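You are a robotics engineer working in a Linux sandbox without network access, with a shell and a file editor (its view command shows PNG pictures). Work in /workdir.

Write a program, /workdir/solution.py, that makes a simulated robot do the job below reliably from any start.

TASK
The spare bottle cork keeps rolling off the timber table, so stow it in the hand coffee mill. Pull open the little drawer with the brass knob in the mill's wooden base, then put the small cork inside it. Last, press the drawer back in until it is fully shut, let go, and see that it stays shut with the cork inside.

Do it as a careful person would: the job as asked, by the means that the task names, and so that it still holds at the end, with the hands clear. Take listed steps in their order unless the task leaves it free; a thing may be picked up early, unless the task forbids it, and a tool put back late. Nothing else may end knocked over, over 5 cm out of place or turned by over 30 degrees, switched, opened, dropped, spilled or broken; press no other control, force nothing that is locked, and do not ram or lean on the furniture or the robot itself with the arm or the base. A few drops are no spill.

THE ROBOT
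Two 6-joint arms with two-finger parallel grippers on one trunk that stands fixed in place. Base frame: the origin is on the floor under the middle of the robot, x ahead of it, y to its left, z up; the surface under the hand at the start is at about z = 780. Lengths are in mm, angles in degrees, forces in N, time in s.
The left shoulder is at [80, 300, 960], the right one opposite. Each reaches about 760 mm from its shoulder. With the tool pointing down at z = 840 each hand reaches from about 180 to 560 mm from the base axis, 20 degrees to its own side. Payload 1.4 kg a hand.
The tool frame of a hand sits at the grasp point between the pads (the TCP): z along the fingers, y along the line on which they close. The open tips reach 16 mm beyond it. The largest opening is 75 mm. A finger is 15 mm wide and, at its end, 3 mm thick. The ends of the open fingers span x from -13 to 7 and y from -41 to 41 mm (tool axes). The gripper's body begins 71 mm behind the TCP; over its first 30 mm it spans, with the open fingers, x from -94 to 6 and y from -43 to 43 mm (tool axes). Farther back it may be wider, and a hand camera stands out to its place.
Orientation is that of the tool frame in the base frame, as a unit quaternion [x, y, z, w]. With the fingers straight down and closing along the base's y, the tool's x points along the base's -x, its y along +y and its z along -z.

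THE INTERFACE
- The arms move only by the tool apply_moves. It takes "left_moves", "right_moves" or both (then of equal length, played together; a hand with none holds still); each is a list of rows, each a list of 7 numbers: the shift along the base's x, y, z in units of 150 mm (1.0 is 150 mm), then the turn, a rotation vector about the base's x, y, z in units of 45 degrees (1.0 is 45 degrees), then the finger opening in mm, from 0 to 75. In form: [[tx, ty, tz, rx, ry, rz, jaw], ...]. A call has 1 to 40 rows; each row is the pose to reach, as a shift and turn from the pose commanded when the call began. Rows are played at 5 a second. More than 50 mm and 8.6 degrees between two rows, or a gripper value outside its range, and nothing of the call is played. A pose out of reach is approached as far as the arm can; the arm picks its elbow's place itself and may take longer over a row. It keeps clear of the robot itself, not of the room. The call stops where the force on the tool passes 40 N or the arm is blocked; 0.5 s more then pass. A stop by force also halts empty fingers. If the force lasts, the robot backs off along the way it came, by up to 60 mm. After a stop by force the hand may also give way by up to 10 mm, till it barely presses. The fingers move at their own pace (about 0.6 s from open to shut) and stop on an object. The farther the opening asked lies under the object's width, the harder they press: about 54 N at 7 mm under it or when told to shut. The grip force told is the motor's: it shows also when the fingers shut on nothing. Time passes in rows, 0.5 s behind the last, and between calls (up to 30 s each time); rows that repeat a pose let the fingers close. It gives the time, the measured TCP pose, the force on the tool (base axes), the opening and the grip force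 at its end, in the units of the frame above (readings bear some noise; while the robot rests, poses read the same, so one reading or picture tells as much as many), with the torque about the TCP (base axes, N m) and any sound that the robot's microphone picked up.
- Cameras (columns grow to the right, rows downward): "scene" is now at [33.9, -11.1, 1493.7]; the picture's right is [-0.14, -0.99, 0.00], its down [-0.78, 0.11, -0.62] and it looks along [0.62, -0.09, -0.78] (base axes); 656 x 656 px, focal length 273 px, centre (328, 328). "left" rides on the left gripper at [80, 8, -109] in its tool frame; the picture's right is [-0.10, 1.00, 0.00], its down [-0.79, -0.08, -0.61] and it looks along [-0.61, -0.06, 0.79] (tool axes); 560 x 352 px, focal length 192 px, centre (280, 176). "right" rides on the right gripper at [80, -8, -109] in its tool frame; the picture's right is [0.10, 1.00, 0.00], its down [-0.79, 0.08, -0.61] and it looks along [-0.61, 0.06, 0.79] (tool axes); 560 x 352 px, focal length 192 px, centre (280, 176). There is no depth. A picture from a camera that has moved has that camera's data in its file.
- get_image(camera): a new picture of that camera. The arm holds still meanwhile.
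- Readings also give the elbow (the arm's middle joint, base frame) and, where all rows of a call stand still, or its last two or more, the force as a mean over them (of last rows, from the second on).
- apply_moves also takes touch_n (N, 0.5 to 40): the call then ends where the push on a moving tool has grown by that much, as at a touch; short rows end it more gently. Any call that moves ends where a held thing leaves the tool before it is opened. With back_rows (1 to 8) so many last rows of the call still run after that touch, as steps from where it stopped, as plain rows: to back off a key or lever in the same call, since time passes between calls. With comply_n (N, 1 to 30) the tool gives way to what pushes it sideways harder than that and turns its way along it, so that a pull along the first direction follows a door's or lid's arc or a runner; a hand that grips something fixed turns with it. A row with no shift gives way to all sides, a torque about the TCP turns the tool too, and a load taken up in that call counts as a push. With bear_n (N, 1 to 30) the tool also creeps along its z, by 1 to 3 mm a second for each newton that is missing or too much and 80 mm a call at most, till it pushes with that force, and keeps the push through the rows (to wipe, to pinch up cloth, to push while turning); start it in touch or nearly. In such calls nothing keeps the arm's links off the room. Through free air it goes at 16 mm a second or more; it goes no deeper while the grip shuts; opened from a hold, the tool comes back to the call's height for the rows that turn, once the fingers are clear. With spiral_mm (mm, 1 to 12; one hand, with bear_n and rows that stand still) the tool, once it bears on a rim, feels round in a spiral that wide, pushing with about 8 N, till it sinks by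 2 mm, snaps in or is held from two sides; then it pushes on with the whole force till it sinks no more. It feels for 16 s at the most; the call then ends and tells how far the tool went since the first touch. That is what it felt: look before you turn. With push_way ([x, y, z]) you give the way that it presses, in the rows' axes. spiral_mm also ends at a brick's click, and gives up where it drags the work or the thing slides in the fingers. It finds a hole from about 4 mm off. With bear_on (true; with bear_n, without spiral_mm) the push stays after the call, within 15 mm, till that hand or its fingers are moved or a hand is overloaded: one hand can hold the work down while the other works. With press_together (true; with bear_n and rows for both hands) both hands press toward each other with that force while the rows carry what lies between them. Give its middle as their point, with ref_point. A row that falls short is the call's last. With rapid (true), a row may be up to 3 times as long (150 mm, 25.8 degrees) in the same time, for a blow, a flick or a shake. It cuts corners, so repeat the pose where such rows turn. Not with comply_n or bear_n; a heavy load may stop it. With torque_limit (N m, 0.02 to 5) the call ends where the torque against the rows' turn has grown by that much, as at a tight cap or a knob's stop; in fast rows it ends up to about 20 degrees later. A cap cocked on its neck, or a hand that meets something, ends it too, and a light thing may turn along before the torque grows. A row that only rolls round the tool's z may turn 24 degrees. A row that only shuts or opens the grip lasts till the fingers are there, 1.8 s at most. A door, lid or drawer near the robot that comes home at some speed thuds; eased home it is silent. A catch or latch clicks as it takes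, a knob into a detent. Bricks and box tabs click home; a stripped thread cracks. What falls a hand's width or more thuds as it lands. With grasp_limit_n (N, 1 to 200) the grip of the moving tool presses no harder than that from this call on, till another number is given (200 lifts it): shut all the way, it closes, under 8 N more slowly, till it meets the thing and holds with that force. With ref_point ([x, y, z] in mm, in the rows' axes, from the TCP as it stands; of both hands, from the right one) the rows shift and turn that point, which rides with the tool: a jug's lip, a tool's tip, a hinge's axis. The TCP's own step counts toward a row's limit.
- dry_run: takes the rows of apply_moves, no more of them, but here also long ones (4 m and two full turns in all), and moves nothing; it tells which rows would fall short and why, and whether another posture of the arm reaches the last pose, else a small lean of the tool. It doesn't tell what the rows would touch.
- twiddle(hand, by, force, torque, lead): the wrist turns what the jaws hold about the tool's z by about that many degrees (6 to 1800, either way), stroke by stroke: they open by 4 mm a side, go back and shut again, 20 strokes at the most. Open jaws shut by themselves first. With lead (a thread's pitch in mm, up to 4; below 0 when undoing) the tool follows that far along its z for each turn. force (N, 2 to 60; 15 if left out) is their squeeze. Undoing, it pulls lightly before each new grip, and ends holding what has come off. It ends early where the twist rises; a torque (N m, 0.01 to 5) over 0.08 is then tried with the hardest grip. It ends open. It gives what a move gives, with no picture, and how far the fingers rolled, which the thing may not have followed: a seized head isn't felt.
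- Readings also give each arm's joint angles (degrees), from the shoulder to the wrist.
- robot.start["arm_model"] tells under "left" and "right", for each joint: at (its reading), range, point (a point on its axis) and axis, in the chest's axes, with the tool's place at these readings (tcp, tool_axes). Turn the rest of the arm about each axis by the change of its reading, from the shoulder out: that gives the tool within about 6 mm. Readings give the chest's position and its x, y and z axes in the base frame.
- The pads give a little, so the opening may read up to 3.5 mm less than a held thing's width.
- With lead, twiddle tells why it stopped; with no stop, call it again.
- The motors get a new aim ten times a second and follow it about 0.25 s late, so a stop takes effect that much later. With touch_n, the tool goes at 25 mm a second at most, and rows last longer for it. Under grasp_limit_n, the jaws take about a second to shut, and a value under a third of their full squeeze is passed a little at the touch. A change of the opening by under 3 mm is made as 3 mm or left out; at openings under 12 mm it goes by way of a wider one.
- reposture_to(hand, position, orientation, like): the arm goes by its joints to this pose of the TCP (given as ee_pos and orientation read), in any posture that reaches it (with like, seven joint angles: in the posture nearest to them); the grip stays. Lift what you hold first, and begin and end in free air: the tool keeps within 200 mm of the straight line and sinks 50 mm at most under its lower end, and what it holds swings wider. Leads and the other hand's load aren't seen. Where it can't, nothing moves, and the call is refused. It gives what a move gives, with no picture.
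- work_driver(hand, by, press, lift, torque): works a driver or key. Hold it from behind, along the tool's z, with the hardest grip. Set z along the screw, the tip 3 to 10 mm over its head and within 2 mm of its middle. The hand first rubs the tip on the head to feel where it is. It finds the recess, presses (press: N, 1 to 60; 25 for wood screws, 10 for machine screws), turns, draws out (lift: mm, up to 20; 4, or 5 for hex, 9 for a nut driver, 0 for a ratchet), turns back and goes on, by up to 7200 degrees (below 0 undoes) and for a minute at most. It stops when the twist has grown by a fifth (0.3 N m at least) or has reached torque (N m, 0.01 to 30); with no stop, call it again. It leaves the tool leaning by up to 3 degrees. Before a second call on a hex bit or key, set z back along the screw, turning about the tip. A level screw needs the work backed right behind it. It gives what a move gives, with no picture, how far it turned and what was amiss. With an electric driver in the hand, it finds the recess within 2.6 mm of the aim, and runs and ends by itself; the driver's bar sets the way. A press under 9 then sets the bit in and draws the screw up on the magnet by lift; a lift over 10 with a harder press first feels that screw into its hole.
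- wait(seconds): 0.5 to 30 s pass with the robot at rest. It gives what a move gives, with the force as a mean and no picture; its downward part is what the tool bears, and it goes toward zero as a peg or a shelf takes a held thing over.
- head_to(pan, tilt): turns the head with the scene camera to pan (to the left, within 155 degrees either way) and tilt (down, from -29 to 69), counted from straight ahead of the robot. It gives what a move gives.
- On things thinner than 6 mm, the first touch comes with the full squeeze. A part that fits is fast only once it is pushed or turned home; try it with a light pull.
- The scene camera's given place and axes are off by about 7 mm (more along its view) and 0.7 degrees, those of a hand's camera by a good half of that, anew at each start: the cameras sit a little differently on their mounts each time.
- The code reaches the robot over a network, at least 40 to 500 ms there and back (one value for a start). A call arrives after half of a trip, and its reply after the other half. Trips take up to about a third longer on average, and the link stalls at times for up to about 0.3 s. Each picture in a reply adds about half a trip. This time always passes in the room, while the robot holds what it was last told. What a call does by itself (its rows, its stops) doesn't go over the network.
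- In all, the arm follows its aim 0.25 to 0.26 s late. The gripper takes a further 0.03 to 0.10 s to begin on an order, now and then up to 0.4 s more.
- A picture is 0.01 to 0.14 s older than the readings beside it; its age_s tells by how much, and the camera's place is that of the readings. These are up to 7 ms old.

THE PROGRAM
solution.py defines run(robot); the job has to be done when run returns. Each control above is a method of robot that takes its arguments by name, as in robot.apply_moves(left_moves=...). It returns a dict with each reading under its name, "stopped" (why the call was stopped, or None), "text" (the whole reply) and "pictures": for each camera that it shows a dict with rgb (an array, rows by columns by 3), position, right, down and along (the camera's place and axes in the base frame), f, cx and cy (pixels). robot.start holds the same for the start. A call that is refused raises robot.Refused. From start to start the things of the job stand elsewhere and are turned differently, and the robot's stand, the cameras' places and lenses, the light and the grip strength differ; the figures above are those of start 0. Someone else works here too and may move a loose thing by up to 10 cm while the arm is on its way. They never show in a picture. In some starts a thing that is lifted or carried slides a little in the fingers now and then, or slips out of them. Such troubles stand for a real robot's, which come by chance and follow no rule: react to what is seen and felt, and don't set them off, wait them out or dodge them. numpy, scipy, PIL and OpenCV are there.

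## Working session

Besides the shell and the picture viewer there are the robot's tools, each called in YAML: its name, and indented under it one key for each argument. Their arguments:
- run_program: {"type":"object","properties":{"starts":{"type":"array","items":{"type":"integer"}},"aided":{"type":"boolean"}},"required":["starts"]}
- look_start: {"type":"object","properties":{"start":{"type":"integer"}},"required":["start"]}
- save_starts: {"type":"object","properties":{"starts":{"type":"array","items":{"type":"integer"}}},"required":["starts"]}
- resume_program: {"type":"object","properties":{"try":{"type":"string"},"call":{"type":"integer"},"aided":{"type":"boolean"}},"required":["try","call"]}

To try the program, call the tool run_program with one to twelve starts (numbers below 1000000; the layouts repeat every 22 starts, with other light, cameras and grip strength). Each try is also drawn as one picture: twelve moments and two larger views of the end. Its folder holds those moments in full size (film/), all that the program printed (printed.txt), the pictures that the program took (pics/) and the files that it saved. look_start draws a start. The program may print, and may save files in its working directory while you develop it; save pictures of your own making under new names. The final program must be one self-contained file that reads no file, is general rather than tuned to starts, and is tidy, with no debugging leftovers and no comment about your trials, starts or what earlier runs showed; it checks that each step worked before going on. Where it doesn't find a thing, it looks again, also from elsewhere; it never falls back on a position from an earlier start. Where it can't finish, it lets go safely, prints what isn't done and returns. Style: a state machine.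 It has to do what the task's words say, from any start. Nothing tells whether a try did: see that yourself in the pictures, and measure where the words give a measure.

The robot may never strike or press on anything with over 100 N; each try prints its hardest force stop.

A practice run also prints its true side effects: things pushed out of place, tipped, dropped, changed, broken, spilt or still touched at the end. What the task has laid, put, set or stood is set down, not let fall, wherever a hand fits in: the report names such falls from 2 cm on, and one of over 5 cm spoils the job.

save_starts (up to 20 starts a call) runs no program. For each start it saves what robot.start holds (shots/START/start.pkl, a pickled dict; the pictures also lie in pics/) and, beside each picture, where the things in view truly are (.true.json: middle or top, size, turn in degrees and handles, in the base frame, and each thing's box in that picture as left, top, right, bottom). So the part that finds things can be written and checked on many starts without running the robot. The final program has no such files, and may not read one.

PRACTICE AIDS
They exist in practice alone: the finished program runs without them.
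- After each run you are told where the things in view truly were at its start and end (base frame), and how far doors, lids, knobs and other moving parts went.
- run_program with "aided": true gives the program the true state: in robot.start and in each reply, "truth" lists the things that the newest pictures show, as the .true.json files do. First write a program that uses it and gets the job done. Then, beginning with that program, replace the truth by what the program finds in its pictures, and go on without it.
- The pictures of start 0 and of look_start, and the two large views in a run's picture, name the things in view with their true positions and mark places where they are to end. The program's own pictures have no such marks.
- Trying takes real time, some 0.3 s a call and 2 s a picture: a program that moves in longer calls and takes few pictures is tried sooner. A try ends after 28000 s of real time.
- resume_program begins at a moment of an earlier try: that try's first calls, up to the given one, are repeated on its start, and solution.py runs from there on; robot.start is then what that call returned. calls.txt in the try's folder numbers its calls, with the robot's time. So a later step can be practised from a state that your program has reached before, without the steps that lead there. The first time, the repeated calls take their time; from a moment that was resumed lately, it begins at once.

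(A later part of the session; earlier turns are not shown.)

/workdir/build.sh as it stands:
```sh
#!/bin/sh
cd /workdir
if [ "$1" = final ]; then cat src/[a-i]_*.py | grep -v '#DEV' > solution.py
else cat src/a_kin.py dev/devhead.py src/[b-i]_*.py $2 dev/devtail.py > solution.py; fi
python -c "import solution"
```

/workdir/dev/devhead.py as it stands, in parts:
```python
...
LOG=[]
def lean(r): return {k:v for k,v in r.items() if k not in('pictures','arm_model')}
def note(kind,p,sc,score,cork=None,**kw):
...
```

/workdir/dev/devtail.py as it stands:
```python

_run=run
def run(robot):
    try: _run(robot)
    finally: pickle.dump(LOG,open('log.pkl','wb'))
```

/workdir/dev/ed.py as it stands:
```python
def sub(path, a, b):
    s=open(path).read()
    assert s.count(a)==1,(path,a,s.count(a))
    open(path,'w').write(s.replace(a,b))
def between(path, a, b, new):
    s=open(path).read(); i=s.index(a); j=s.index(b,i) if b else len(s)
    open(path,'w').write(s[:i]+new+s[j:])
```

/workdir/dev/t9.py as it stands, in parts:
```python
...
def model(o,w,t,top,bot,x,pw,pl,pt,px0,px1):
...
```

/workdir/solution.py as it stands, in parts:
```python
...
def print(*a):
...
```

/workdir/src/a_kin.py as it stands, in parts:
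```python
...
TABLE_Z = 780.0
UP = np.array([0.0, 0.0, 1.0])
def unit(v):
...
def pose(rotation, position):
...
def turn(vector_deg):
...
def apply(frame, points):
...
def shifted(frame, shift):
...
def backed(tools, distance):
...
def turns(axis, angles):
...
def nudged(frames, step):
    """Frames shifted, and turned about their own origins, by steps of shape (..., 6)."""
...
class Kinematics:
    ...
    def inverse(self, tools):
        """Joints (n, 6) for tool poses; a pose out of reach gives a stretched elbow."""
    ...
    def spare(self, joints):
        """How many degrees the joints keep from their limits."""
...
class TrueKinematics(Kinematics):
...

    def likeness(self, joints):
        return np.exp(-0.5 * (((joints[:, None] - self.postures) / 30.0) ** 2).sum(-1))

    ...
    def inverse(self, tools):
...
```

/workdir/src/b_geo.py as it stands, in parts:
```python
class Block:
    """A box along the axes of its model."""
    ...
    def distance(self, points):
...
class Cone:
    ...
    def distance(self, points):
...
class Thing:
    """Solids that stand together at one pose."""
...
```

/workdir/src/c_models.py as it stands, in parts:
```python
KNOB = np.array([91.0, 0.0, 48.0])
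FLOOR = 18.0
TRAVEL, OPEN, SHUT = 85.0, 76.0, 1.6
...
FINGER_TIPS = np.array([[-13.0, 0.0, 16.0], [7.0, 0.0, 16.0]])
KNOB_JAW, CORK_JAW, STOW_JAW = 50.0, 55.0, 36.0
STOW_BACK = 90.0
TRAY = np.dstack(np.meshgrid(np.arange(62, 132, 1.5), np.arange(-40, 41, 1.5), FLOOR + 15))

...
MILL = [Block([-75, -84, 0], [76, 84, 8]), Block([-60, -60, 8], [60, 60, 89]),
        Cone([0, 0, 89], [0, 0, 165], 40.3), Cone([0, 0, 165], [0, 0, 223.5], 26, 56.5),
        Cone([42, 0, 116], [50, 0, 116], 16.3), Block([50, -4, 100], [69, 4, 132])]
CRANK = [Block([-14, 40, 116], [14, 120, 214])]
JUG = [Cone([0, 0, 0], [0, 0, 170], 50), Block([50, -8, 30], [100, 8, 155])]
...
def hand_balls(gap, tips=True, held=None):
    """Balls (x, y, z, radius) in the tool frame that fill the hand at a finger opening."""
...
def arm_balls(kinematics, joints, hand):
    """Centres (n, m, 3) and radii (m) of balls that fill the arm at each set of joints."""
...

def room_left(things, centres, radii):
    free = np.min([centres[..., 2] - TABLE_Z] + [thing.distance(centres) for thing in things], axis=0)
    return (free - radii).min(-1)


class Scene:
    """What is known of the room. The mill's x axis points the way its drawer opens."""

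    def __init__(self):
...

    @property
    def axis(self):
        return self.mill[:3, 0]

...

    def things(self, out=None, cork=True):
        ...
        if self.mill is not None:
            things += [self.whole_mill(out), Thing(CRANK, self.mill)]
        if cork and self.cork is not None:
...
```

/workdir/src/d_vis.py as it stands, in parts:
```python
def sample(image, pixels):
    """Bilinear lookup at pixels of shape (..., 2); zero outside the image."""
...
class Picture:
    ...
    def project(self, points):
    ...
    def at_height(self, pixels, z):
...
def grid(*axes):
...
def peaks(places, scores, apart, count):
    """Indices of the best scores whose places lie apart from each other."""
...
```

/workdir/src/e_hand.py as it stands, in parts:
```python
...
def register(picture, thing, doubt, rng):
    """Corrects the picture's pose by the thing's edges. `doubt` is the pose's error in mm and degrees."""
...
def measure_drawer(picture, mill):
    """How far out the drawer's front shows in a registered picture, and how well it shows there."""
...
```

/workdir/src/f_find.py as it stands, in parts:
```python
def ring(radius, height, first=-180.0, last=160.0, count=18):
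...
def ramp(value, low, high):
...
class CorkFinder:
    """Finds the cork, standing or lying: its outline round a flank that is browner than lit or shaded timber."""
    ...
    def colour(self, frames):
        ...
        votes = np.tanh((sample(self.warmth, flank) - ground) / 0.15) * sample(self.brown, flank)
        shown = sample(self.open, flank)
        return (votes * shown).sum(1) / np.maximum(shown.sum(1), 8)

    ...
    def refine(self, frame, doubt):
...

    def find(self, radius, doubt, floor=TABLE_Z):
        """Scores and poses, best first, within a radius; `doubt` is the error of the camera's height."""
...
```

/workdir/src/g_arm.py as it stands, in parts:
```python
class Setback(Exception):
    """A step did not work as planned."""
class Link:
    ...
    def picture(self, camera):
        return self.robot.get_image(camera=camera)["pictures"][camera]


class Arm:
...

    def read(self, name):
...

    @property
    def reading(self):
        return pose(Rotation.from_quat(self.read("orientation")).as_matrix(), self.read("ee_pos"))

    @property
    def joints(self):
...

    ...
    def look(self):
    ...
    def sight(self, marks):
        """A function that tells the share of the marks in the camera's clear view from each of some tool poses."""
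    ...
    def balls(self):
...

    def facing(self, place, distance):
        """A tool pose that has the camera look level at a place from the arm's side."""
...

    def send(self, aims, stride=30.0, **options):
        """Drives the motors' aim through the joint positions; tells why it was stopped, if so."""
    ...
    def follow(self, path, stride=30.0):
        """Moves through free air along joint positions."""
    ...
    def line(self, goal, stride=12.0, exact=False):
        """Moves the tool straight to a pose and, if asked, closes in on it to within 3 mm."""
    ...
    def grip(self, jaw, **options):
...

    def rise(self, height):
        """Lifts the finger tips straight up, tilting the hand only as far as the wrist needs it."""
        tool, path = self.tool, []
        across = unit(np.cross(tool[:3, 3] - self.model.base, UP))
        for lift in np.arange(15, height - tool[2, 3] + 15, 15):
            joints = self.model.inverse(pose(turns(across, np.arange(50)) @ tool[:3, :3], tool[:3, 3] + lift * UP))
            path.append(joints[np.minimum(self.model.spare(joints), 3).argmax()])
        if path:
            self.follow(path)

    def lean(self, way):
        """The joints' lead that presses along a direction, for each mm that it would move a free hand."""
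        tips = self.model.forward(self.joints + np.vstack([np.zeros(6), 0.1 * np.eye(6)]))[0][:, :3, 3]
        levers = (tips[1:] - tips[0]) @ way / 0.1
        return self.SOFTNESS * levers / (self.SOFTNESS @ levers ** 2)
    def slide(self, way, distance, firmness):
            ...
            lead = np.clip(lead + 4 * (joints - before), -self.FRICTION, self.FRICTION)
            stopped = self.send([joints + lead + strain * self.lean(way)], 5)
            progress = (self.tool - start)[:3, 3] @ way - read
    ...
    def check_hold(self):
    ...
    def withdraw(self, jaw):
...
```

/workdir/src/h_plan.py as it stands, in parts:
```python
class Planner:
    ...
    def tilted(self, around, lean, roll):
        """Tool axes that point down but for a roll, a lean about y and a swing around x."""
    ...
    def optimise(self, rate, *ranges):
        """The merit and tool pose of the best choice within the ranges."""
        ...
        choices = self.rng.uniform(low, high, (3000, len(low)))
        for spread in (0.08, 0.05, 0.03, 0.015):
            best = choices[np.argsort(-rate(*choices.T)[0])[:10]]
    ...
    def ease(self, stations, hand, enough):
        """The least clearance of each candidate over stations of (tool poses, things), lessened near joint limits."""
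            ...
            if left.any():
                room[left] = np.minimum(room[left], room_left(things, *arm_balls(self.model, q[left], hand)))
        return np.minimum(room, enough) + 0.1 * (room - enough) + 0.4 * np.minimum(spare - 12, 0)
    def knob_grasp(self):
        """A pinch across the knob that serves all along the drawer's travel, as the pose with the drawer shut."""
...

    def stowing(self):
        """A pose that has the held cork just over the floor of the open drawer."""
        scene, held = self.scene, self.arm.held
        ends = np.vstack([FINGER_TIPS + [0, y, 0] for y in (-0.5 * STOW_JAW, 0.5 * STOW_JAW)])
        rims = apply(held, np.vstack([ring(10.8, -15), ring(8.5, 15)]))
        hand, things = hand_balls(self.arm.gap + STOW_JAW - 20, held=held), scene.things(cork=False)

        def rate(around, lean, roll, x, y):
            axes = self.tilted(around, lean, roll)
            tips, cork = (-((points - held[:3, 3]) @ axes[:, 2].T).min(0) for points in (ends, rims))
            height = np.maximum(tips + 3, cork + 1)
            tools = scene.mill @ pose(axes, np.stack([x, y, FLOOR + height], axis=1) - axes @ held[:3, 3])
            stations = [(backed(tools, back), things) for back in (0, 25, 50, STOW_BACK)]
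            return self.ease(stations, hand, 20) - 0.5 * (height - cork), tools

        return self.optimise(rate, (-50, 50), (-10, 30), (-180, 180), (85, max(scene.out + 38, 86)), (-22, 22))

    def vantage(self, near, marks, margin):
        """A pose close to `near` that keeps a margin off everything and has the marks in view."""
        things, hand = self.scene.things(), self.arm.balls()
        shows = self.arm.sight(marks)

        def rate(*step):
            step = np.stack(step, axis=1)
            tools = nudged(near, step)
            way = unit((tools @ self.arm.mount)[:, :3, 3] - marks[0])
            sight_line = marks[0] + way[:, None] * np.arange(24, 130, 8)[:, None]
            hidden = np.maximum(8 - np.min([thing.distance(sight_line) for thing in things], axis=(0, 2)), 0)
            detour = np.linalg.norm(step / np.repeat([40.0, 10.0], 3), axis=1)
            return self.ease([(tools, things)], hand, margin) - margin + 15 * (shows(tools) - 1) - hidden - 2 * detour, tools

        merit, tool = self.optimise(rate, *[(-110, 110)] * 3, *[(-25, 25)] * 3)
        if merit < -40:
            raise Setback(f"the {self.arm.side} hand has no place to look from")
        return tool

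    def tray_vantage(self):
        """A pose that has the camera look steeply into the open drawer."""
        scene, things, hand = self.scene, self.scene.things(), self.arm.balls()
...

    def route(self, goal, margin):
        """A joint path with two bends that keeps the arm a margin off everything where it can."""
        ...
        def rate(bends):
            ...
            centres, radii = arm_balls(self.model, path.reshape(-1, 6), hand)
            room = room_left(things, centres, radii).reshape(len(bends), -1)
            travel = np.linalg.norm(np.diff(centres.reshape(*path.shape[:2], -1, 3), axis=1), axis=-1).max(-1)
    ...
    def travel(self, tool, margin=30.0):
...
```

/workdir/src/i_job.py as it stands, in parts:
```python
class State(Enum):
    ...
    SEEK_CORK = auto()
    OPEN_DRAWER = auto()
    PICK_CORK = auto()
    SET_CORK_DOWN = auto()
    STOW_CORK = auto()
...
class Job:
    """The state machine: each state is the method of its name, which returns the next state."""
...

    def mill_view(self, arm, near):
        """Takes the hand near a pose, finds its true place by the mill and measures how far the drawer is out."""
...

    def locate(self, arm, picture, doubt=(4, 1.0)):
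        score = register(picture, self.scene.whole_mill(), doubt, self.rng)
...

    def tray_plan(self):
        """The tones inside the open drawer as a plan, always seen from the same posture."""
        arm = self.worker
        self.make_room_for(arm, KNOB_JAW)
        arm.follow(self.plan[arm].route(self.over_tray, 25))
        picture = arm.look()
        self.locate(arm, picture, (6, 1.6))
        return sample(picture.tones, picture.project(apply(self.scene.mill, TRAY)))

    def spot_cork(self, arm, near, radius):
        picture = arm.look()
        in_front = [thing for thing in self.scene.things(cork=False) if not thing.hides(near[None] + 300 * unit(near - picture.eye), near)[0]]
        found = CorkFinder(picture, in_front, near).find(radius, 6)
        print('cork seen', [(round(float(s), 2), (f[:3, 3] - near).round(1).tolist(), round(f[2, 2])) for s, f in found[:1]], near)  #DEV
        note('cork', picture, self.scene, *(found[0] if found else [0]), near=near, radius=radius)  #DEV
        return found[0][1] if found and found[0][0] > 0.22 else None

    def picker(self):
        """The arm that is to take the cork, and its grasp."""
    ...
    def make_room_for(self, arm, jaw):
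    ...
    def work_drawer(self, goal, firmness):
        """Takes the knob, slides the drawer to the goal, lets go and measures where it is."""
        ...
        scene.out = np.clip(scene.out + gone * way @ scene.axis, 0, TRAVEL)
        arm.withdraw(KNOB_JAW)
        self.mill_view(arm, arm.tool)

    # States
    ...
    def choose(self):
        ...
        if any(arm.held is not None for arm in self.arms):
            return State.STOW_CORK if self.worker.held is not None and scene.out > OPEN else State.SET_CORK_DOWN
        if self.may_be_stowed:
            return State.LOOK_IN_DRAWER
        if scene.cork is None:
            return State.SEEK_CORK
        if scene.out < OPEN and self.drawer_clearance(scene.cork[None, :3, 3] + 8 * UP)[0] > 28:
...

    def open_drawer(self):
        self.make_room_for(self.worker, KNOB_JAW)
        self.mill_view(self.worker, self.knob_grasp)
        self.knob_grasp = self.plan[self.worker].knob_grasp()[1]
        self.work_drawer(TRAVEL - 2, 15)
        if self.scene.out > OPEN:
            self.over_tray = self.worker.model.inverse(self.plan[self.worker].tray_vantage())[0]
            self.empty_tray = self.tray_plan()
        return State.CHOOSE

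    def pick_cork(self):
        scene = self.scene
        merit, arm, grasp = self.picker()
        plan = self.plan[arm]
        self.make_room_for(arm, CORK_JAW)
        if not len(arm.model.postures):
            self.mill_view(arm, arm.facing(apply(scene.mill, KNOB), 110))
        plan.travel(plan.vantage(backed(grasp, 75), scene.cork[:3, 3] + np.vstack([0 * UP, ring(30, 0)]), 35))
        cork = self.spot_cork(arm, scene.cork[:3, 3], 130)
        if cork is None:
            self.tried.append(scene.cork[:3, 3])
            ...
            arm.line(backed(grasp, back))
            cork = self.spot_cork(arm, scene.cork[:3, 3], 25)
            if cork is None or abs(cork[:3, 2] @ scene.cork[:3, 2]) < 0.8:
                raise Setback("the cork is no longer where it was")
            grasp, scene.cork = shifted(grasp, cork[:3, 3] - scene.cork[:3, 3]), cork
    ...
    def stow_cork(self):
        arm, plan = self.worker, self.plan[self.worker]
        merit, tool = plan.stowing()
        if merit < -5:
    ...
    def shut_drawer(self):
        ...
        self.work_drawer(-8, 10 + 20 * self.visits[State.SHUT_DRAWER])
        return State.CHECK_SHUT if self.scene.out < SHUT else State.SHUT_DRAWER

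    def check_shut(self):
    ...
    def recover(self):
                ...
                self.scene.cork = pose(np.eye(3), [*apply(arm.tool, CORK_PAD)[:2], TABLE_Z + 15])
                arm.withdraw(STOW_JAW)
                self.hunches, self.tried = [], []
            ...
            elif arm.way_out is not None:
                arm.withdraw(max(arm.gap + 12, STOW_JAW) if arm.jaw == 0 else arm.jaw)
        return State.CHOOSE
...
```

View /workdir/dev/m1.png

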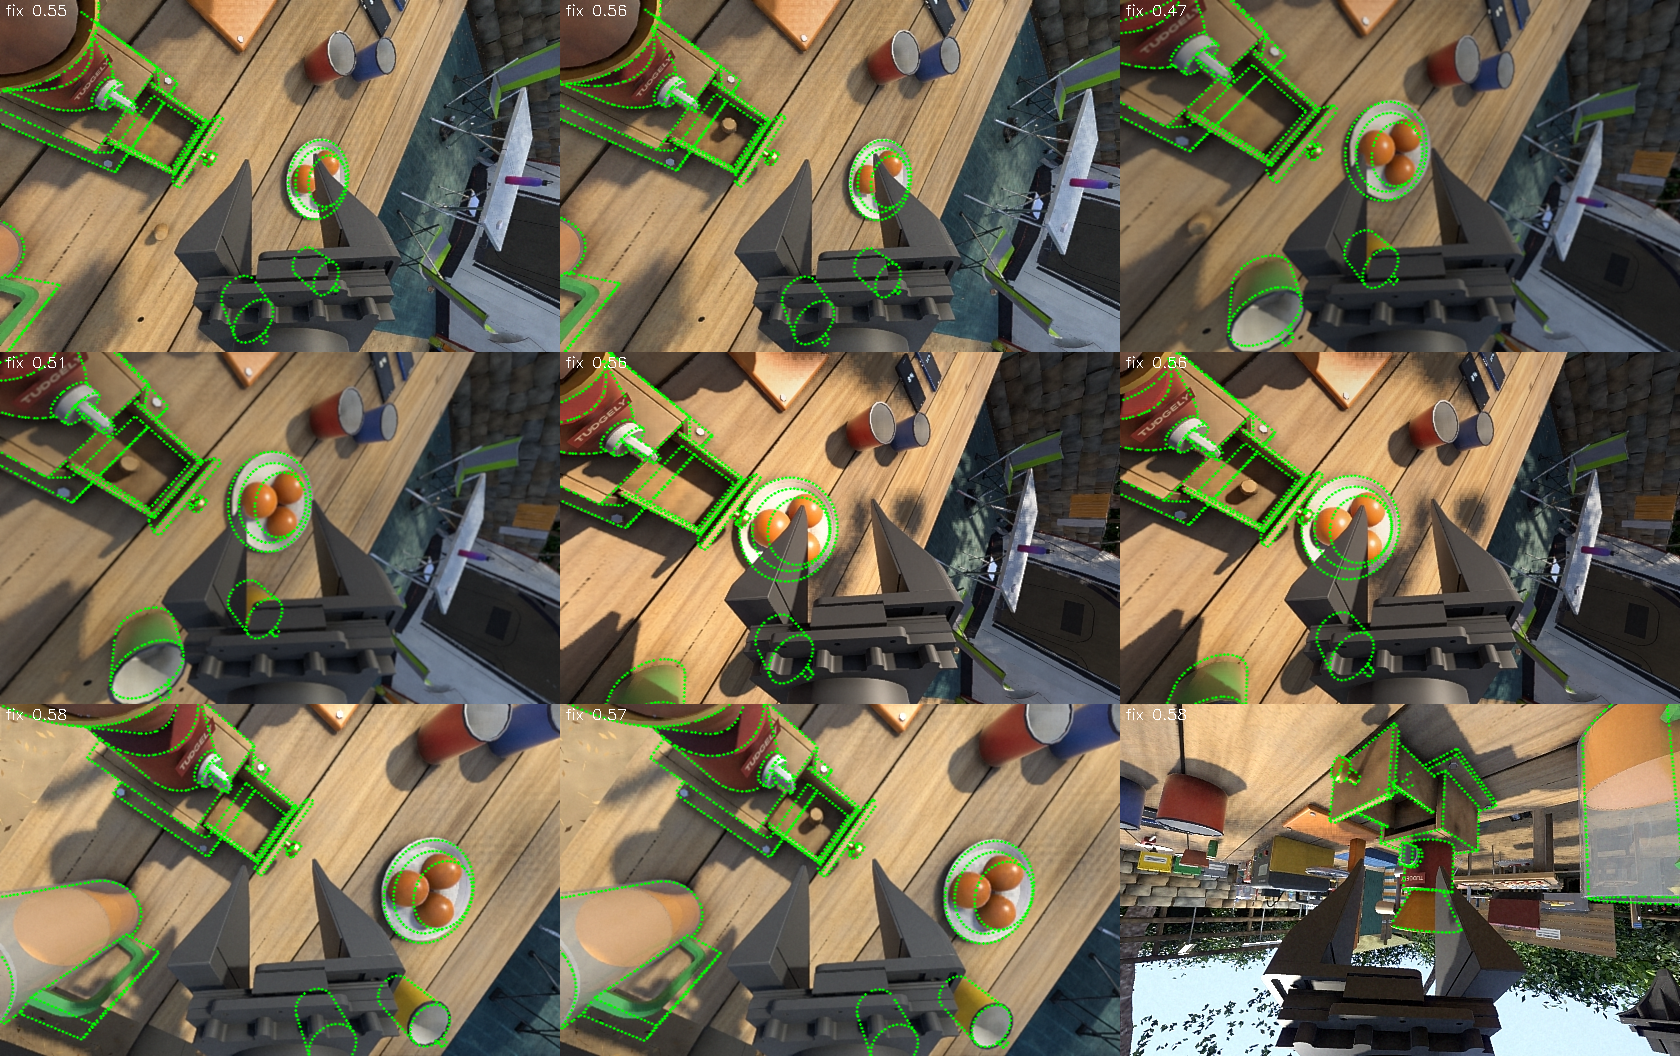

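```bash
cd /workdir && python - <<'E'
exec(open('dev/ed.py').read())
M,F,A,P,J=['src/'+n+'.py' for n in('c_models','f_find','g_arm','h_plan','i_job')]
sub(M,'KNOB_JAW, CORK_JAW, STOW_JAW = 50.0, 55.0, 36.0\nSTOW_BACK = 90.0\n','KNOB_JAW, CORK_JAW, LET_GO = 50.0, 55.0, 9.0\n')
sub(M,'CRANK = [Block([-14, 40, 116], [14, 120, 214])]','CONTROLS = [Block([-14, 40, 116], [14, 120, 214]), Block([46, -9, 96], [74, 9, 137])]')
sub(M,'Thing(CRANK, self.mill)','Thing(CONTROLS, self.mill)')
between(M,'def room_left','class Scene','''def room_left(things, shoulder, centres, radii):
    """The least gap of an arm's balls to the things and the table, and of its hand's to its own shoulder."""
    own = np.where(radii < 40, np.linalg.norm(centres - shoulder, axis=-1) - 50, np.inf)
    free = np.min([own, centres[..., 2] - TABLE_Z] + [thing.distance(centres) for thing in things], axis=0)
    return (free - radii).min(-1)


''')
sub(P,'room_left(things, *arm_balls(self.model, q[left], hand))','room_left(things, self.model.base, *arm_balls(self.model, q[left], hand))')
sub(P,'room_left(things, centres, radii)','room_left(things, self.model.base, centres, radii)')
between(P,'    def stowing','    def route','''    def stowing(self):
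        """A pose that has the held cork just over the floor of the open drawer, and the pose to come from."""
        scene, held, jaw = self.scene, self.arm.held, self.arm.gap + LET_GO
        ends = np.vstack([FINGER_TIPS + [0, y, 0] for y in (-0.5 * jaw - 3, 0.5 * jaw + 3)])
        rims = apply(held, np.vstack([ring(10.8, -15), ring(8.5, 15)]))
        hand, things = hand_balls(jaw, held=held), scene.things(cork=False)

        def rate(around, lean, roll, x, y, *drift):
            axes = self.tilted(around, lean, roll)
            tips, cork = (-((points - held[:3, 3]) @ axes[:, 2].T).min(0) for points in (ends, rims))
            height = np.maximum(tips + 3, cork + 1)
            inside = pose(axes, np.stack([x, y, FLOOR + height], axis=1) - axes @ held[:3, 3])
            way_out = np.stack([*drift, 0 * x], axis=1) - 90 * axes[..., 2]
            stations = [(scene.mill @ shifted(inside, share * way_out), things) for share in (0, 0.2, 0.4, 0.7, 1)]
            room = np.minimum(self.ease(stations[:-1], hand, 20), self.ease(stations[-1:], hand, 30) - 10)
            return room - 0.5 * (height - cork), np.stack([stations[0][0], stations[-1][0]], axis=1)

        return self.optimise(rate, (-50, 50), (-10, 30), (-180, 180), (85, scene.out + 38), (-22, 22), (0, 40), (-30, 30))

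    def vantage(self, near, swing, marks, margin):
        """A pose with the marks in view and a margin off everything, its camera close to that of `near`."""
        things, hand, shows = self.scene.things(), self.arm.balls(), self.arm.sight(marks)

        def rate(*step):
            step = np.stack(step, axis=1)
            cameras = nudged(near @ self.arm.mount, step)
            tools = cameras @ np.linalg.inv(self.arm.mount)
            sight_line = marks[0] + unit(cameras[:, None, :3, 3] - marks[0]) * np.arange(24, 130, 8)[:, None]
            hidden = np.maximum(8 - np.min([thing.distance(sight_line) for thing in things], axis=(0, 2)), 0)
            detour = np.linalg.norm(step / np.repeat([12.0, swing / 4], 3), axis=1)
            return self.ease([(tools, things)], hand, margin) - margin + 70 * (shows(tools) - 1) - hidden - detour, tools

        merit, tool = self.optimise(rate, *[(-110, 110)] * 3, *[(-swing, swing)] * 3)
        if merit < -55:
            raise Setback(f"the {self.arm.side} hand has no place to look from")
        return tool

''')
sub(P,'for spread in (0.08, 0.05, 0.03, 0.015):','for spread in np.geomspace(0.1, 0.015, len(low) + 2):')
between(A,'    def facing','    def send','''    def camera_at(self, eye):
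        """An easy tool pose that has the camera at a place."""
        x, y, _ = eye - self.model.base
        axes = turn(np.degrees(np.arctan2(y, x)) * UP) @ turn([0, 150, 0])
        return pose(axes, eye - axes @ self.mount[:3, 3])

''')
between(A,'    def rise','    def lean','''    def rise(self, height):
        """Draws the camera out from under the shoulder and lifts the finger tips straight up."""
        reach = (self.tool @ self.mount)[:2, 3] - self.model.base[:2]
        outward = unit((self.tool[:3, 3] - self.model.base) * [1, 1, 0])
        if reach @ outward[:2] < 70:
            self.line(shifted(self.tool, (80 - reach @ outward[:2]) * outward))
        tool, path, tilts = self.tool, [], turns(np.cross(outward, UP), np.arange(50))
        for lift in np.arange(15, height - tool[2, 3] + 15, 15):
            joints = self.model.inverse(pose(tilts @ tool[:3, :3], tool[:3, 3] + lift * UP))
            path.append(joints[np.minimum(self.model.spare(joints), 3).argmax()])
        if path:
            self.follow(path)

''')
sub(A,'stopped = self.send([joints + lead + strain * self.lean(way)], 5)','stopped = self.send([joints + lead + strain * self.lean(way)], 5 if distance - gone > 30 else 1.5)')
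# finder
sub(F,'shown = sample(self.open, flank)','shown = sample(self.picture.free, flank)')
between(F,'    def find(self',None,'''    def find(self, radius, doubt, axes=AXES):
        """Scores and poses, best first, within a radius; `doubt` is the error of the camera's height."""
        picture = self.picture
        pixels = grid(*(np.arange(0, length, max(self.size / 12, 1.0)) for length in picture.free.shape[::-1]))
        places = picture.at_height(pixels, TABLE_Z + 13)
        bare = sample(self.open, pixels) + sample(self.open, picture.project(places - 13 * UP)) > 0.5
        pixels = pixels[bare & (np.linalg.norm((places - self.near)[:, :2], axis=1) < radius)]
        if not len(pixels):
            return []
        blob = cv2.GaussianBlur(self.warmth, (0, 0), self.size / 4) - cv2.GaussianBlur(self.warmth, (0, 0), self.size)
        promise = ramp(blob, -0.05, 0.3) * self.brown * self.compact + 0.3 * self.shadow
        pixels = pixels[np.argsort(-sample(promise, pixels))[:1500]]
        frames = np.vstack([self.frames(picture.at_height(pixels, TABLE_Z + 10 + 5 * abs(axis[2]) + lift), axis)
                            for axis in axes for lift in {-doubt, 0, doubt}])
        scores = self.score(frames, 0.3 + self.size / 30)
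        frames = frames[peaks(np.hstack([frames[:, :3, 3], 6 * frames[:, :3, 2]]), scores, 8 if doubt else 35, 30)]
        if doubt:
            frames = np.array([self.refine(frame, doubt) for frame in frames])
        return sorted(zip(self.score(frames), frames), key=lambda fit: -fit[0])
''')
between(J,'    def mill_view','    def locate','''    def mill_view(self, arm):
        """Takes the hand to where it sees the mill from its own side, and measures the drawer from there."""
        scene = self.scene
        front = apply(scene.mill, [70, 0, 200])
        way = (arm.model.base - front) * [1, 1, 0]
        near = arm.camera_at(front + max(170, np.linalg.norm(way) - 430) * unit(way))
        marks = [[0, 0, 240], *grid([-60, 60], [-60, 60], [8, 89]), *grid([70 + scene.out, 96 + scene.out], [-50, 50], [48])]
        for margin in (30, 45, 60) if arm.model.knows_room else (50, 60, 75):
            self.plan[arm].travel(self.plan[arm].vantage(near, 90, apply(scene.mill, marks), margin), margin)
            if self.gauge(arm):
                return
        raise Setback(f"the {arm.side} hand's camera does not make out the mill")

    def gauge(self, arm):
        """Finds the hand's true place by the mill and how far the drawer is out; gives the picture if both show."""
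        picture = arm.look()
        score = register(picture, Thing(MILL, self.scene.mill), (7, 2) if arm.model.knows_room else (10, 3.2), self.rng)
        note('mill', picture, self.scene, score)  #DEV
        out, shown = measure_drawer(picture, self.scene.mill)
        print('drawer out', out, shown, score)  #DEV
        if score < 0.36 or shown < 0.22:
            return None
        self.scene.out = out
        self.locate(arm, picture, (2, 0.6))
        return picture

''')
between(J,'    def tray_plan','    def picker','''    def tray_plan(self):
        """The tones inside the open drawer as a plan, always seen from the same posture."""
        self.make_room_for(self.worker, KNOB_JAW)
        self.worker.follow(self.plan[self.worker].route(self.over_tray, 25))
        picture = self.gauge(self.worker)
        if picture is None:
            raise Setback("the hand's camera does not make out the open drawer")
        return sample(picture.tones, picture.project(apply(self.scene.mill, TRAY)))

    def spot_cork(self, arm, known, radius, axes):
        near, picture = self.scene.cork[:3, 3], arm.look()
        found = CorkFinder(picture, known, near).find(radius, 6, axes)
        print('cork seen', [(round(float(s), 2), (f[:3, 3] - near).round().tolist(), round(f[2, 2])) for s, f in found[:1]], near)  #DEV
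        note('cork', picture, self.scene, *(found[0] if found else [0]), near=near, radius=radius, axes=axes, truth=self.link.truth)  #DEV
        return found[0][1] if found and found[0][0] > 0.2 else None

''')
between(J,'    def open_drawer','    def pick_cork','''    def open_drawer(self):
        self.make_room_for(self.worker, KNOB_JAW)
        self.mill_view(self.worker)
        self.knob_grasp, self.empty_tray = self.plan[self.worker].knob_grasp()[1], None
        if self.scene.out < OPEN:
            self.work_drawer(TRAVEL, 15)
        return State.CHOOSE

    def check_open(self):
        arm, mill = self.worker, self.scene.mill
        arm.jaw = KNOB_JAW
        marks = apply(mill, [[100, 0, 35], *grid([60, 100, 150], [-50, 0, 50], [60]), *grid([0], [-70, 70], [8, 150])])
        tool = self.plan[arm].vantage(arm.camera_at(apply(mill, [120, 0, 280])), 90, marks, 30)
        self.over_tray = arm.model.inverse(tool)[0]
        self.empty_tray = self.tray_plan()
        return State.CHOOSE

''')
sub(J,'    OPEN_DRAWER = auto()\n','    OPEN_DRAWER = auto()\n    CHECK_OPEN = auto()\n')
sub(J,'''        if self.may_be_stowed:
''','''        if scene.out >= OPEN and self.empty_tray is None:
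            return State.CHECK_OPEN
        if self.may_be_stowed:
''')
sub(J,'scene.out > OPEN else','scene.out >= OPEN else')
sub(J,'''        arm.withdraw(KNOB_JAW)
        self.mill_view(arm, arm.tool)
''','''        arm.withdraw(KNOB_JAW)
''')
sub(J,'''        if not len(arm.model.postures):
            self.mill_view(arm, arm.facing(apply(scene.mill, KNOB), 110))
        plan.travel(plan.vantage(backed(grasp, 75), scene.cork[:3, 3] + np.vstack([0 * UP, ring(30, 0)]), 35))
        cork = self.spot_cork(arm, scene.cork[:3, 3], 130)
''','''        if not arm.model.knows_room:
            self.mill_view(arm)
        plan.travel(plan.vantage(backed(grasp, 75), 25, scene.cork[:3, 3] + np.vstack([0 * UP, ring(30, 0)]), 35))
        cork = self.spot_cork(arm, scene.things(cork=False), 130, CorkFinder.AXES)
''')
sub(J,'''            cork = self.spot_cork(arm, scene.cork[:3, 3], 25)
            if cork is None or abs(cork[:3, 2] @ scene.cork[:3, 2]) < 0.8:
''','''            cork = self.spot_cork(arm, [], 40, [scene.cork[:3, 2]])
            if cork is None or np.linalg.norm((cork - scene.cork)[:3, 3]) > 12 + back / 3:
''')
between(J,'        merit, tool = plan.stowing()','        return State.LOOK_IN_DRAWER\n\n    def look','''        merit, (inside, above) = plan.stowing()
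        if merit < -6:
            raise Setback("the hand has no room in the drawer")
        self.may_be_stowed = True
        plan.travel(above, 25)
        self.locate(arm, arm.look())
        arm.way_out = above
        for share in (0.25, 1.0):
            arm.line(shifted(above, share * (inside - above)[:3, 3]), 8, exact=True)
        arm.withdraw(arm.gap + LET_GO)
''')
sub(J,'''        return State.CHECK_SHUT if self.scene.out < SHUT else State.SHUT_DRAWER
''','''        self.mill_view(self.worker)
        return State.CHECK_SHUT if self.scene.out < SHUT else State.SHUT_DRAWER
''')
sub(J,'self.mill_view(self.worker, self.knob_grasp)','self.mill_view(self.worker)')
sub(J,'arm.withdraw(STOW_JAW)','arm.withdraw(20)')
sub(J,'max(arm.gap + 12, STOW_JAW)','max(arm.gap + LET_GO, 36)')
sub('src/a_kin.py','''    def likeness(''','''    @property
    def knows_room(self):
        return len(self.postures) > 0

    def likeness(''')
sub(A,'''        return self.robot.get_image(camera=camera)["pictures"][camera]
''','''        reply = self.robot.get_image(camera=camera); self.truth = reply.get('truth'); return reply['pictures'][camera]  #DEV
        return self.robot.get_image(camera=camera)["pictures"][camera]
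''')
E
cat > dev/x2.py <<'E'

# artificial slips: the fingers open briefly part way along the carry
_stow=Job.stow_cork
def stow_cork(self):
    n=self.visits[State.STOW_CORK]
    if n<=SLIPS:
        arm,plan=self.worker,self.plan[self.worker]
        rng=np.random.default_rng(int(self.scene.mill[0,3]*100)+n)
        above=plan.stowing()[1][1]
        self.may_be_stowed=True
        path=[arm.joints]+plan.route(arm.model.inverse(above)[0],25)
        t=rng.uniform(0.1,2.2); k=int(t)
        arm.follow(path[1:k+1]+[path[k]+(t-k)*(path[k+1]-path[k])])
        print('DROP at',arm.tool[:3,3])
        arm.grip(40); arm.grip(0); arm.check_hold()
    return _stow(self)
Job.stow_cork=stow_cork; Job.VISITS=12; SLIPS=3
E
./build.sh dev dev/x2.py
```

```text
(no output)
```

run_program:
  starts: [10,5,9,14]
  aided: true

```text
start 10: the program ran to its end; ended at 380 s after 124 calls; force stops 0; side effects: spare cork was dropped, not set down; cork was let fall 13 cm into its place; picture: runs/012_start10/film.png
truly, at the start (base frame, mm): coffee mill drawer middle [270.0, -680.0, 818.0], slid to 0.0 (shut 0.0, open 85.0); cork middle [72.0, -578.0, 795.0], turned -125.0 degrees; juice jug middle [278.0, -440.0, 865.0], turned 0.0 degrees; coffee mill grind screw middle [247.0, -680.0, 896.0], turned to -0.0 degrees (shut 0.0, open 120.0)
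truly, at the end (base frame, mm): coffee mill drawer middle [185.0, -680.0, 818.0], slid to 84.9 (shut 0.0, open 85.0); cork middle [104.0, -680.0, 789.0], turned 114.0 degrees; coffee mill drawer top [207.0, -680.0, 798.0], turned -90.0 degrees; coffee mill grind screw middle [247.0, -680.0, 896.0], turned to -0.0 degrees (shut 0.0, open 120.0); coffee mill crank middle [300.0, -759.0, 957.0], turned to -0.0 degrees (shut 0.0, open 360.0); juice jug middle [278.0, -440.0, 865.0], turned 0.0 degrees; citrus press ram middle [270.0, -970.0, 1006.0], slid to -0.0 (shut 0.0, open 60.0); enamel mug middle [-48.0, -461.0, 820.0], turned 144.0 degrees
truly, parts that move: coffee mill drawer slides from 0 (shut) to 85 (open) mm: 0 at the start, 0 to 85 on the way, 84.9 at the end; coffee mill grind screw turns from 0 (shut) to 120 (open) degrees: -0 at the start, -0 to -0 on the way, -0 at the end; coffee mill crank turns from 0 (shut) to 360 (open) degrees: -0 at the start, -0 to -0 on the way, -0 at the end; citrus press ram slides from 0 (shut) to 60 (open) mm: -0 at the start, -0 to -0 on the way, -0 at the end; citrus press lever turns from 0 (shut) to 100 (open) degrees: -0 at the start, -0 to -0 on the way, -0 at the end
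stow_cork: the cork has left the fingers
pick_cork: no hand has room to take the cork
pick_cork: no hand has room to take the cork
pick_cork: no hand has room to take the cork
pick_cork: no hand has room to take the cork
pick_cork: no hand has room to take the cork
pick_cork: no hand has room to take the cork
Not done: the cork is not in the drawer.
Not done: the drawer is not seen to be shut.

start 5: the program ran to its end; ended at 352 s after 123 calls; force stops 0; side effects: spare cork was dropped, not set down; cork was let fall 12 cm into its place; picture: runs/012_start5/film.png
truly, at the start (base frame, mm): coffee mill drawer middle [630.0, 220.0, 818.0], slid to 0.0 (shut 0.0, open 85.0); cork middle [513.0, 111.0, 795.0], turned -95.0 degrees; coffee mill drawer top [630.0, 242.0, 798.0], turned 0.0 degrees; juice jug middle [390.0, 228.0, 865.0], turned 90.0 degrees; enamel mug middle [454.0, -126.0, 820.0], turned -104.0 degrees; coffee mill grind screw middle [630.0, 197.0, 896.0], turned to -0.0 degrees (shut 0.0, open 120.0); enamel mug middle [339.0, 17.0, 820.0], turned -126.0 degrees; orange half middle [636.0, -58.0, 804.0], turned 0.0 degrees; coffee mill crank middle [709.0, 250.0, 957.0], turned to -0.0 degrees (shut 0.0, open 360.0); enamel plate middle [658.0, -20.0, 789.0], turned 0.0 degrees; orange half middle [636.0, 18.0, 804.0], turned 0.0 degrees; orange half middle [702.0, -20.0, 804.0], turned 0.0 degrees
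truly, at the end (base frame, mm): coffee mill drawer middle [630.0, 135.0, 818.0], slid to 85.0 (shut 0.0, open 85.0); cork middle [559.0, 69.0, 789.0], turned -113.0 degrees; coffee mill drawer top [630.0, 157.0, 798.0], turned 0.0 degrees; juice jug middle [390.0, 228.0, 865.0], turned 90.0 degrees
truly, parts that move: coffee mill drawer slides from 0 (shut) to 85 (open) mm: 0 at the start, 0 to 85 on the way, 85 at the end; coffee mill grind screw turns from 0 (shut) to 120 (open) degrees: -0 at the start, -0 to -0 on the way, -0 at the end; coffee mill crank turns from 0 (shut) to 360 (open) degrees: -0 at the start, -0 to -0 on the way, -0 at the end; citrus press ram slides from 0 (shut) to 60 (open) mm: -0 at the start, -0 to -0 on the way, -0 at the end; citrus press lever turns from 0 (shut) to 100 (open) degrees: -0 at the start, -0 to -0 on the way, -0 at the end
stow_cork: the cork has left the fingers
stow_cork: the cork has left the fingers
pick_cork: no hand has room to take the cork
pick_cork: the cork is no longer where it was
pick_cork: no hand has room to take the cork
Not done: the cork is not in the drawer.
Not done: the drawer is not seen to be shut.

start 9: the program ran to its end; ended at 311 s after 127 calls; force stops 0; side effects: spare cork was dropped, not set down; cork was let fall 12 cm into its place; picture: runs/012_start9/film.png
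truly, at the start (base frame, mm): coffee mill drawer middle [630.0, 120.0, 818.0], slid to 0.0 (shut 0.0, open 85.0); cork middle [510.0, -73.0, 795.0], turned 131.0 degrees; enamel mug middle [411.0, -252.0, 820.0], turned -126.0 degrees; juice jug middle [390.0, 128.0, 865.0], turned 90.0 degrees; enamel mug middle [526.0, -395.0, 820.0], turned -104.0 degrees; coffee mill grind screw middle [630.0, 97.0, 896.0], turned to -0.0 degrees (shut 0.0, open 120.0); orange half middle [708.0, -327.0, 804.0], turned 0.0 degrees; orange half middle [708.0, -251.0, 804.0], turned 0.0 degrees; enamel plate middle [730.0, -289.0, 789.0], turned 0.0 degrees; coffee mill crank middle [709.0, 150.0, 957.0], turned to -0.0 degrees (shut 0.0, open 360.0); orange half middle [774.0, -289.0, 804.0], turned 0.0 degrees
truly, at the end (base frame, mm): coffee mill drawer middle [630.0, 35.0, 818.0], slid to 85.0 (shut 0.0, open 85.0); cork middle [656.0, -60.0, 789.0], turned -177.0 degrees; coffee mill drawer top [630.0, 57.0, 798.0], turned 0.0 degrees; enamel mug middle [526.0, -395.0, 820.0], turned -104.0 degrees; enamel mug middle [411.0, -252.0, 820.0], turned -126.0 degrees
truly, parts that move: coffee mill drawer slides from 0 (shut) to 85 (open) mm: 0 at the start, 0 to 85 on the way, 85 at the end; coffee mill grind screw turns from 0 (shut) to 120 (open) degrees: -0 at the start, -0 to -0 on the way, -0 at the end; coffee mill crank turns from 0 (shut) to 360 (open) degrees: -0 at the start, -0 to -0 on the way, -0 at the end; citrus press ram slides from 0 (shut) to 60 (open) mm: -0 at the start, -0 to -0 on the way, -0 at the end; citrus press lever turns from 0 (shut) to 100 (open) degrees: -0 at the start, -0 to -0 on the way, -0 at the end
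stow_cork: the cork has left the fingers
stow_cork: the cork has left the fingers
pick_cork: the fingers missed the cork
stow_cork: the cork has left the fingers
pick_cork: no hand has room to take the cork
pick_cork: no hand has room to take the cork
pick_cork: no hand has room to take the cork
pick_cork: no hand has room to take the cork
pick_cork: no hand has room to take the cork
pick_cork: no hand has room to take the cork
pick_cork: no hand has room to take the cork
pick_cork: no hand has room to take the cork
Not done: the cork is not in the drawer.
Not done: the drawer is not seen to be shut.

start 14: the program ran to its end; ended at 259 s after 87 calls; force stops 0; side effects: none; picture: runs/012_start14/film.png
truly, at the start (base frame, mm): coffee mill drawer middle [630.0, 220.0, 818.0], slid to 0.0 (shut 0.0, open 85.0); cork middle [569.0, 127.0, 795.0], turned -50.0 degrees; coffee mill drawer top [630.0, 242.0, 798.0], turned 0.0 degrees; juice jug middle [390.0, 228.0, 865.0], turned 90.0 degrees; enamel mug middle [526.0, -169.0, 820.0], turned -104.0 degrees; enamel mug middle [411.0, -26.0, 820.0], turned -126.0 degrees; coffee mill grind screw middle [630.0, 197.0, 896.0], turned to -0.0 degrees (shut 0.0, open 120.0); coffee mill crank middle [709.0, 250.0, 957.0], turned to -0.0 degrees (shut 0.0, open 360.0); orange half middle [708.0, -101.0, 804.0], turned 0.0 degrees; enamel plate middle [730.0, -63.0, 789.0], turned 0.0 degrees; orange half middle [708.0, -25.0, 804.0], turned 0.0 degrees
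truly, at the end (base frame, mm): coffee mill drawer middle [630.0, 135.0, 818.0], slid to 85.0 (shut 0.0, open 85.0); cork middle [562.0, 105.0, 795.0], turned -72.0 degrees; coffee mill drawer top [630.0, 157.0, 798.0], turned 0.0 degrees; juice jug middle [390.0, 228.0, 865.0], turned 90.0 degrees
truly, parts that move: coffee mill drawer slides from 0 (shut) to 85 (open) mm: 0 at the start, 0 to 85 on the way, 85 at the end; coffee mill grind screw turns from 0 (shut) to 120 (open) degrees: -0 at the start, -0 to -0 on the way, -0 at the end; coffee mill crank turns from 0 (shut) to 360 (open) degrees: -0 at the start, -0 to -0 on the way, -0 at the end; citrus press ram slides from 0 (shut) to 60 (open) mm: -0 at the start, -0 to -0 on the way, -0 at the end; citrus press lever turns from 0 (shut) to 100 (open) degrees: -0 at the start, -0 to -0 on the way, -0 at the end
pick_cork: the cork is no longer where it was
pick_cork: no hand has room to take the cork
Not done: the cork is not in the drawer.
Not done: the drawer is not seen to be shut.
```

```bash
cd /workdir && grep -h -E "cork_grasp|cork seen|candidates|DROP|: " runs/012_start14/trace.txt runs/012_start9/trace.txt | cut -c1-110 | awk '!s[substr($0,1,28)]++' | head -60; python dev/corks.py '012*'
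```

```text
cork candidates [(0.39, [541.0, 109.0], 0), (0.28, [373.0, -56.0], 1), (0.17, [244.0, -54.0], 1), (0.14, [1133
   plan left cork_grasp 6.8 [-77.9  78.4] [ 22.2  66.   42.8  64.7  80.5 -55.2]
   plan right cork_grasp 10.5 [72.3 48. ] [ 35.8  70.3  41.7  32.   66.5 -28.8]
cork seen [(0.43, [17.0, -2.0, -1.0], 1)] [541.  108.9 790. ]
   plan left cork_grasp 6.3 [-68.7  71.3] [ 17.5  65.   45.3  56.5  74.3 -49.9]
   plan right cork_grasp 15.1 [66.4 47.9] [ 35.3  73.5  36.5  32.3  69.8 -24.1]
cork seen [(0.16, [0.0, 2.0, 2.0], -1)] [558.  106.7 788.7]
cork candidates [(0.39, [554.0, 110.0], 1), (0.37, [214.0, 176.0], 1), (0.23, [374.0, -53.0], 1), (0.2, [1131.
   plan left cork_grasp 17.9 [-49.2 108. ] [ 37.7  24.6 124.4  47.8  91.2 -11.3]
cork seen [(0.22, [33.0, 67.0, 6.0], -1)] [214.1 176.3 795. ]
   plan left cork_grasp 25.7 [-91.5  60. ] [ -3.4  -0.7 148.4  33.5  58.  -95.7]
cork seen [(0.06, [7.0, 33.0, -3.0], -1)] [247.6 243.3 800.8]
pick_cork: the cork is no longer where it was
cork seen [(0.15, [8.0, 15.0, -14.0], 0)] [247.6 243.3 800.8]
cork candidates [(0.25, [1132.0, -46.0], 0), (0.18, [633.0, 73.0], 0), (0.17, [572.0, 93.0], 0), (0.15, [599.0
   plan left cork_grasp -27.9 [-33.3 102.7] [23.5 51.3 74.5 65.7 90.2 -9.6]
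   plan right cork_grasp -26.0 [117.5  42. ] [ 44.9  67.1  45.5  46.5  45.8 -65.1]
cork seen [(0.2, [-1.0, -0.0, -6.0], 1)] [392. 144. 795.]
   plan right cork_grasp -25.1 [118.1  42. ] [ 44.9  68.   45.3  46.4  45.7 -65.9]
pick_cork: no hand has room to take the cork
cork seen [(0.2, [1.0, -1.0, 12.0], 1)] [391.3 143.8 788.5]
cork candidates [(0.26, [373.0, -57.0], 1), (0.25, [218.0, 183.0], 1), (0.16, [1135.0, -42.0], 0), (0.14, [603
   plan left cork_grasp -17.1 [-135.1   81.5] [ 47.4  52.   68.6  57.9  79.5 -87.9]
   plan right cork_grasp -17.2 [40.2 59.5] [ 40.2  24.3 119.9   2.4  90.9  -0.1]
cork seen [(0.19, [-16.0, -21.0, -7.0], 1)] [373.4 -56.7 795. ]
   plan left cork_grasp 18.3 [-55.1 105.1] [ 37.5  21.1 128.1  44.3  92.1 -17.2]
cork seen [(0.18, [30.0, 63.0, 6.0], -1)] [217.6 183.1 795. ]
cork candidates [(0.4, [213.0, 168.0], 1), (0.21, [1131.0, -48.0], 0), (0.18, [371.0, -54.0], 1), (0.15, [616.
   plan left cork_grasp -28.3 [-93.   88.7] [ 19.6  39.8  91.9  47.   86.7 -73.7]
cork seen [(0.17, [-84.0, -85.0, -5.0], 0)] [440. 176. 795.]
cork candidates [(0.27, [640.0, 66.0], 1), (0.24, [1132.0, -47.0], 0), (0.22, [216.0, 176.0], 1), (0.15, [601.
cork seen [(0.11, [61.0, -62.0, -11.0], 0)] [639.6  66.4 795. ]
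cork candidates [(0.46, [214.0, 178.0], 1), (0.28, [376.0, -56.0], 1), (0.23, [641.0, 62.0], 0), (0.2, [237.0,
   plan left cork_grasp -2.4 [-55.6  75.4] [ 41.5  63.3  47.4  54.2  85.1 -14. ]
   plan right cork_grasp 1.9 [-55.4  84.7] [30.3 48.5 74.4 53.9 96.4 85.5]
cork seen [(0.17, [-63.0, 15.0, -7.0], 1)] [440. -72. 795.]
cork candidates [(0.36, [221.0, 182.0], 1), (0.24, [374.0, -54.0], 1), (0.19, [1124.0, -51.0], 0), (0.17, [636
   plan left cork_grasp -48.4 [61.7 90.6] [-1.3 40.7 90.6 48.  87.4 60.2]
   plan right cork_grasp -241.0 [13.5 79.9] [55.2 81.2 14.6 73.8 97.7 41.1]
cork seen [(0.14, [9.0, -8.0, -6.0], -1)] [448. 248. 795.]
Not done: the cork is not in the drawer.
Not done: the drawer is not seen to be shut.
cork candidates [(0.8, [502.0, -75.0], 1), (0.46, [206.0, 96.0], 1), (0.34, [501.0, 278.0], 0), (0.28, [433.0,
   plan right cork_grasp 26.7 [-17.1  60. ] [ 31.8  43.9  85.   30.2 111.4  42. ]
cork seen [(0.56, [16.0, -1.0, -8.0], 1)] [502.5 -75.1 795. ]
   plan right cork_grasp 25.9 [33.8 60. ] [25.7 43.  90.  17.3 85.2 -9.7]
cork seen [(0.55, [6.0, 8.0, 1.0], 1)] [518.4 -75.8 786.6]
cork seen [(0.56, [-2.0, -1.0, 0.0], 1)] [523.9 -68.2 787.2]
DROP at [521.6 -69.8 845.4]
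stow_cork: the cork has left the fingers
cork candidates [(0.75, [529.0, -88.0], 1), (0.44, [229.0, 110.0], 1), (0.44, [840.0, 25.0], 0), (0.32, [499.0
cork seen [(0.48, [11.0, 0.0, -10.0], 1)] [529.3 -88.2 795. ]
cork seen [(0.47, [-5.0, 0.0, 3.0], 1)] [540.3 -87.7 785.2]
cork seen [(0.42, [2.0, -1.0, -1.0], 1)] [535.6 -87.3 788.6]
DROP at [597.5 -79.7 858.8]
cork candidates [(0.56, [627.0, -132.0], 1), (0.4, [664.0, -27.0], 0), (0.29, [490.0, 274.0], 0), (0.26, [594.
cork seen [(0.38, [-10.0, -8.0, 3.0], 0)] [ 627.  -131.9  795. ]
   plan right cork_grasp 22.9 [ 0.1 59.7] [18.  58.2 58.3 34.1 98.1 12.8]
cork seen [(0.41, [4.0, 2.0, -5.0], 0)] [ 616.8 -139.5  797.6]
cork seen [(0.35, [7.0, 1.0, -4.0], 0)] [ 621.1 -137.   792.8]
```

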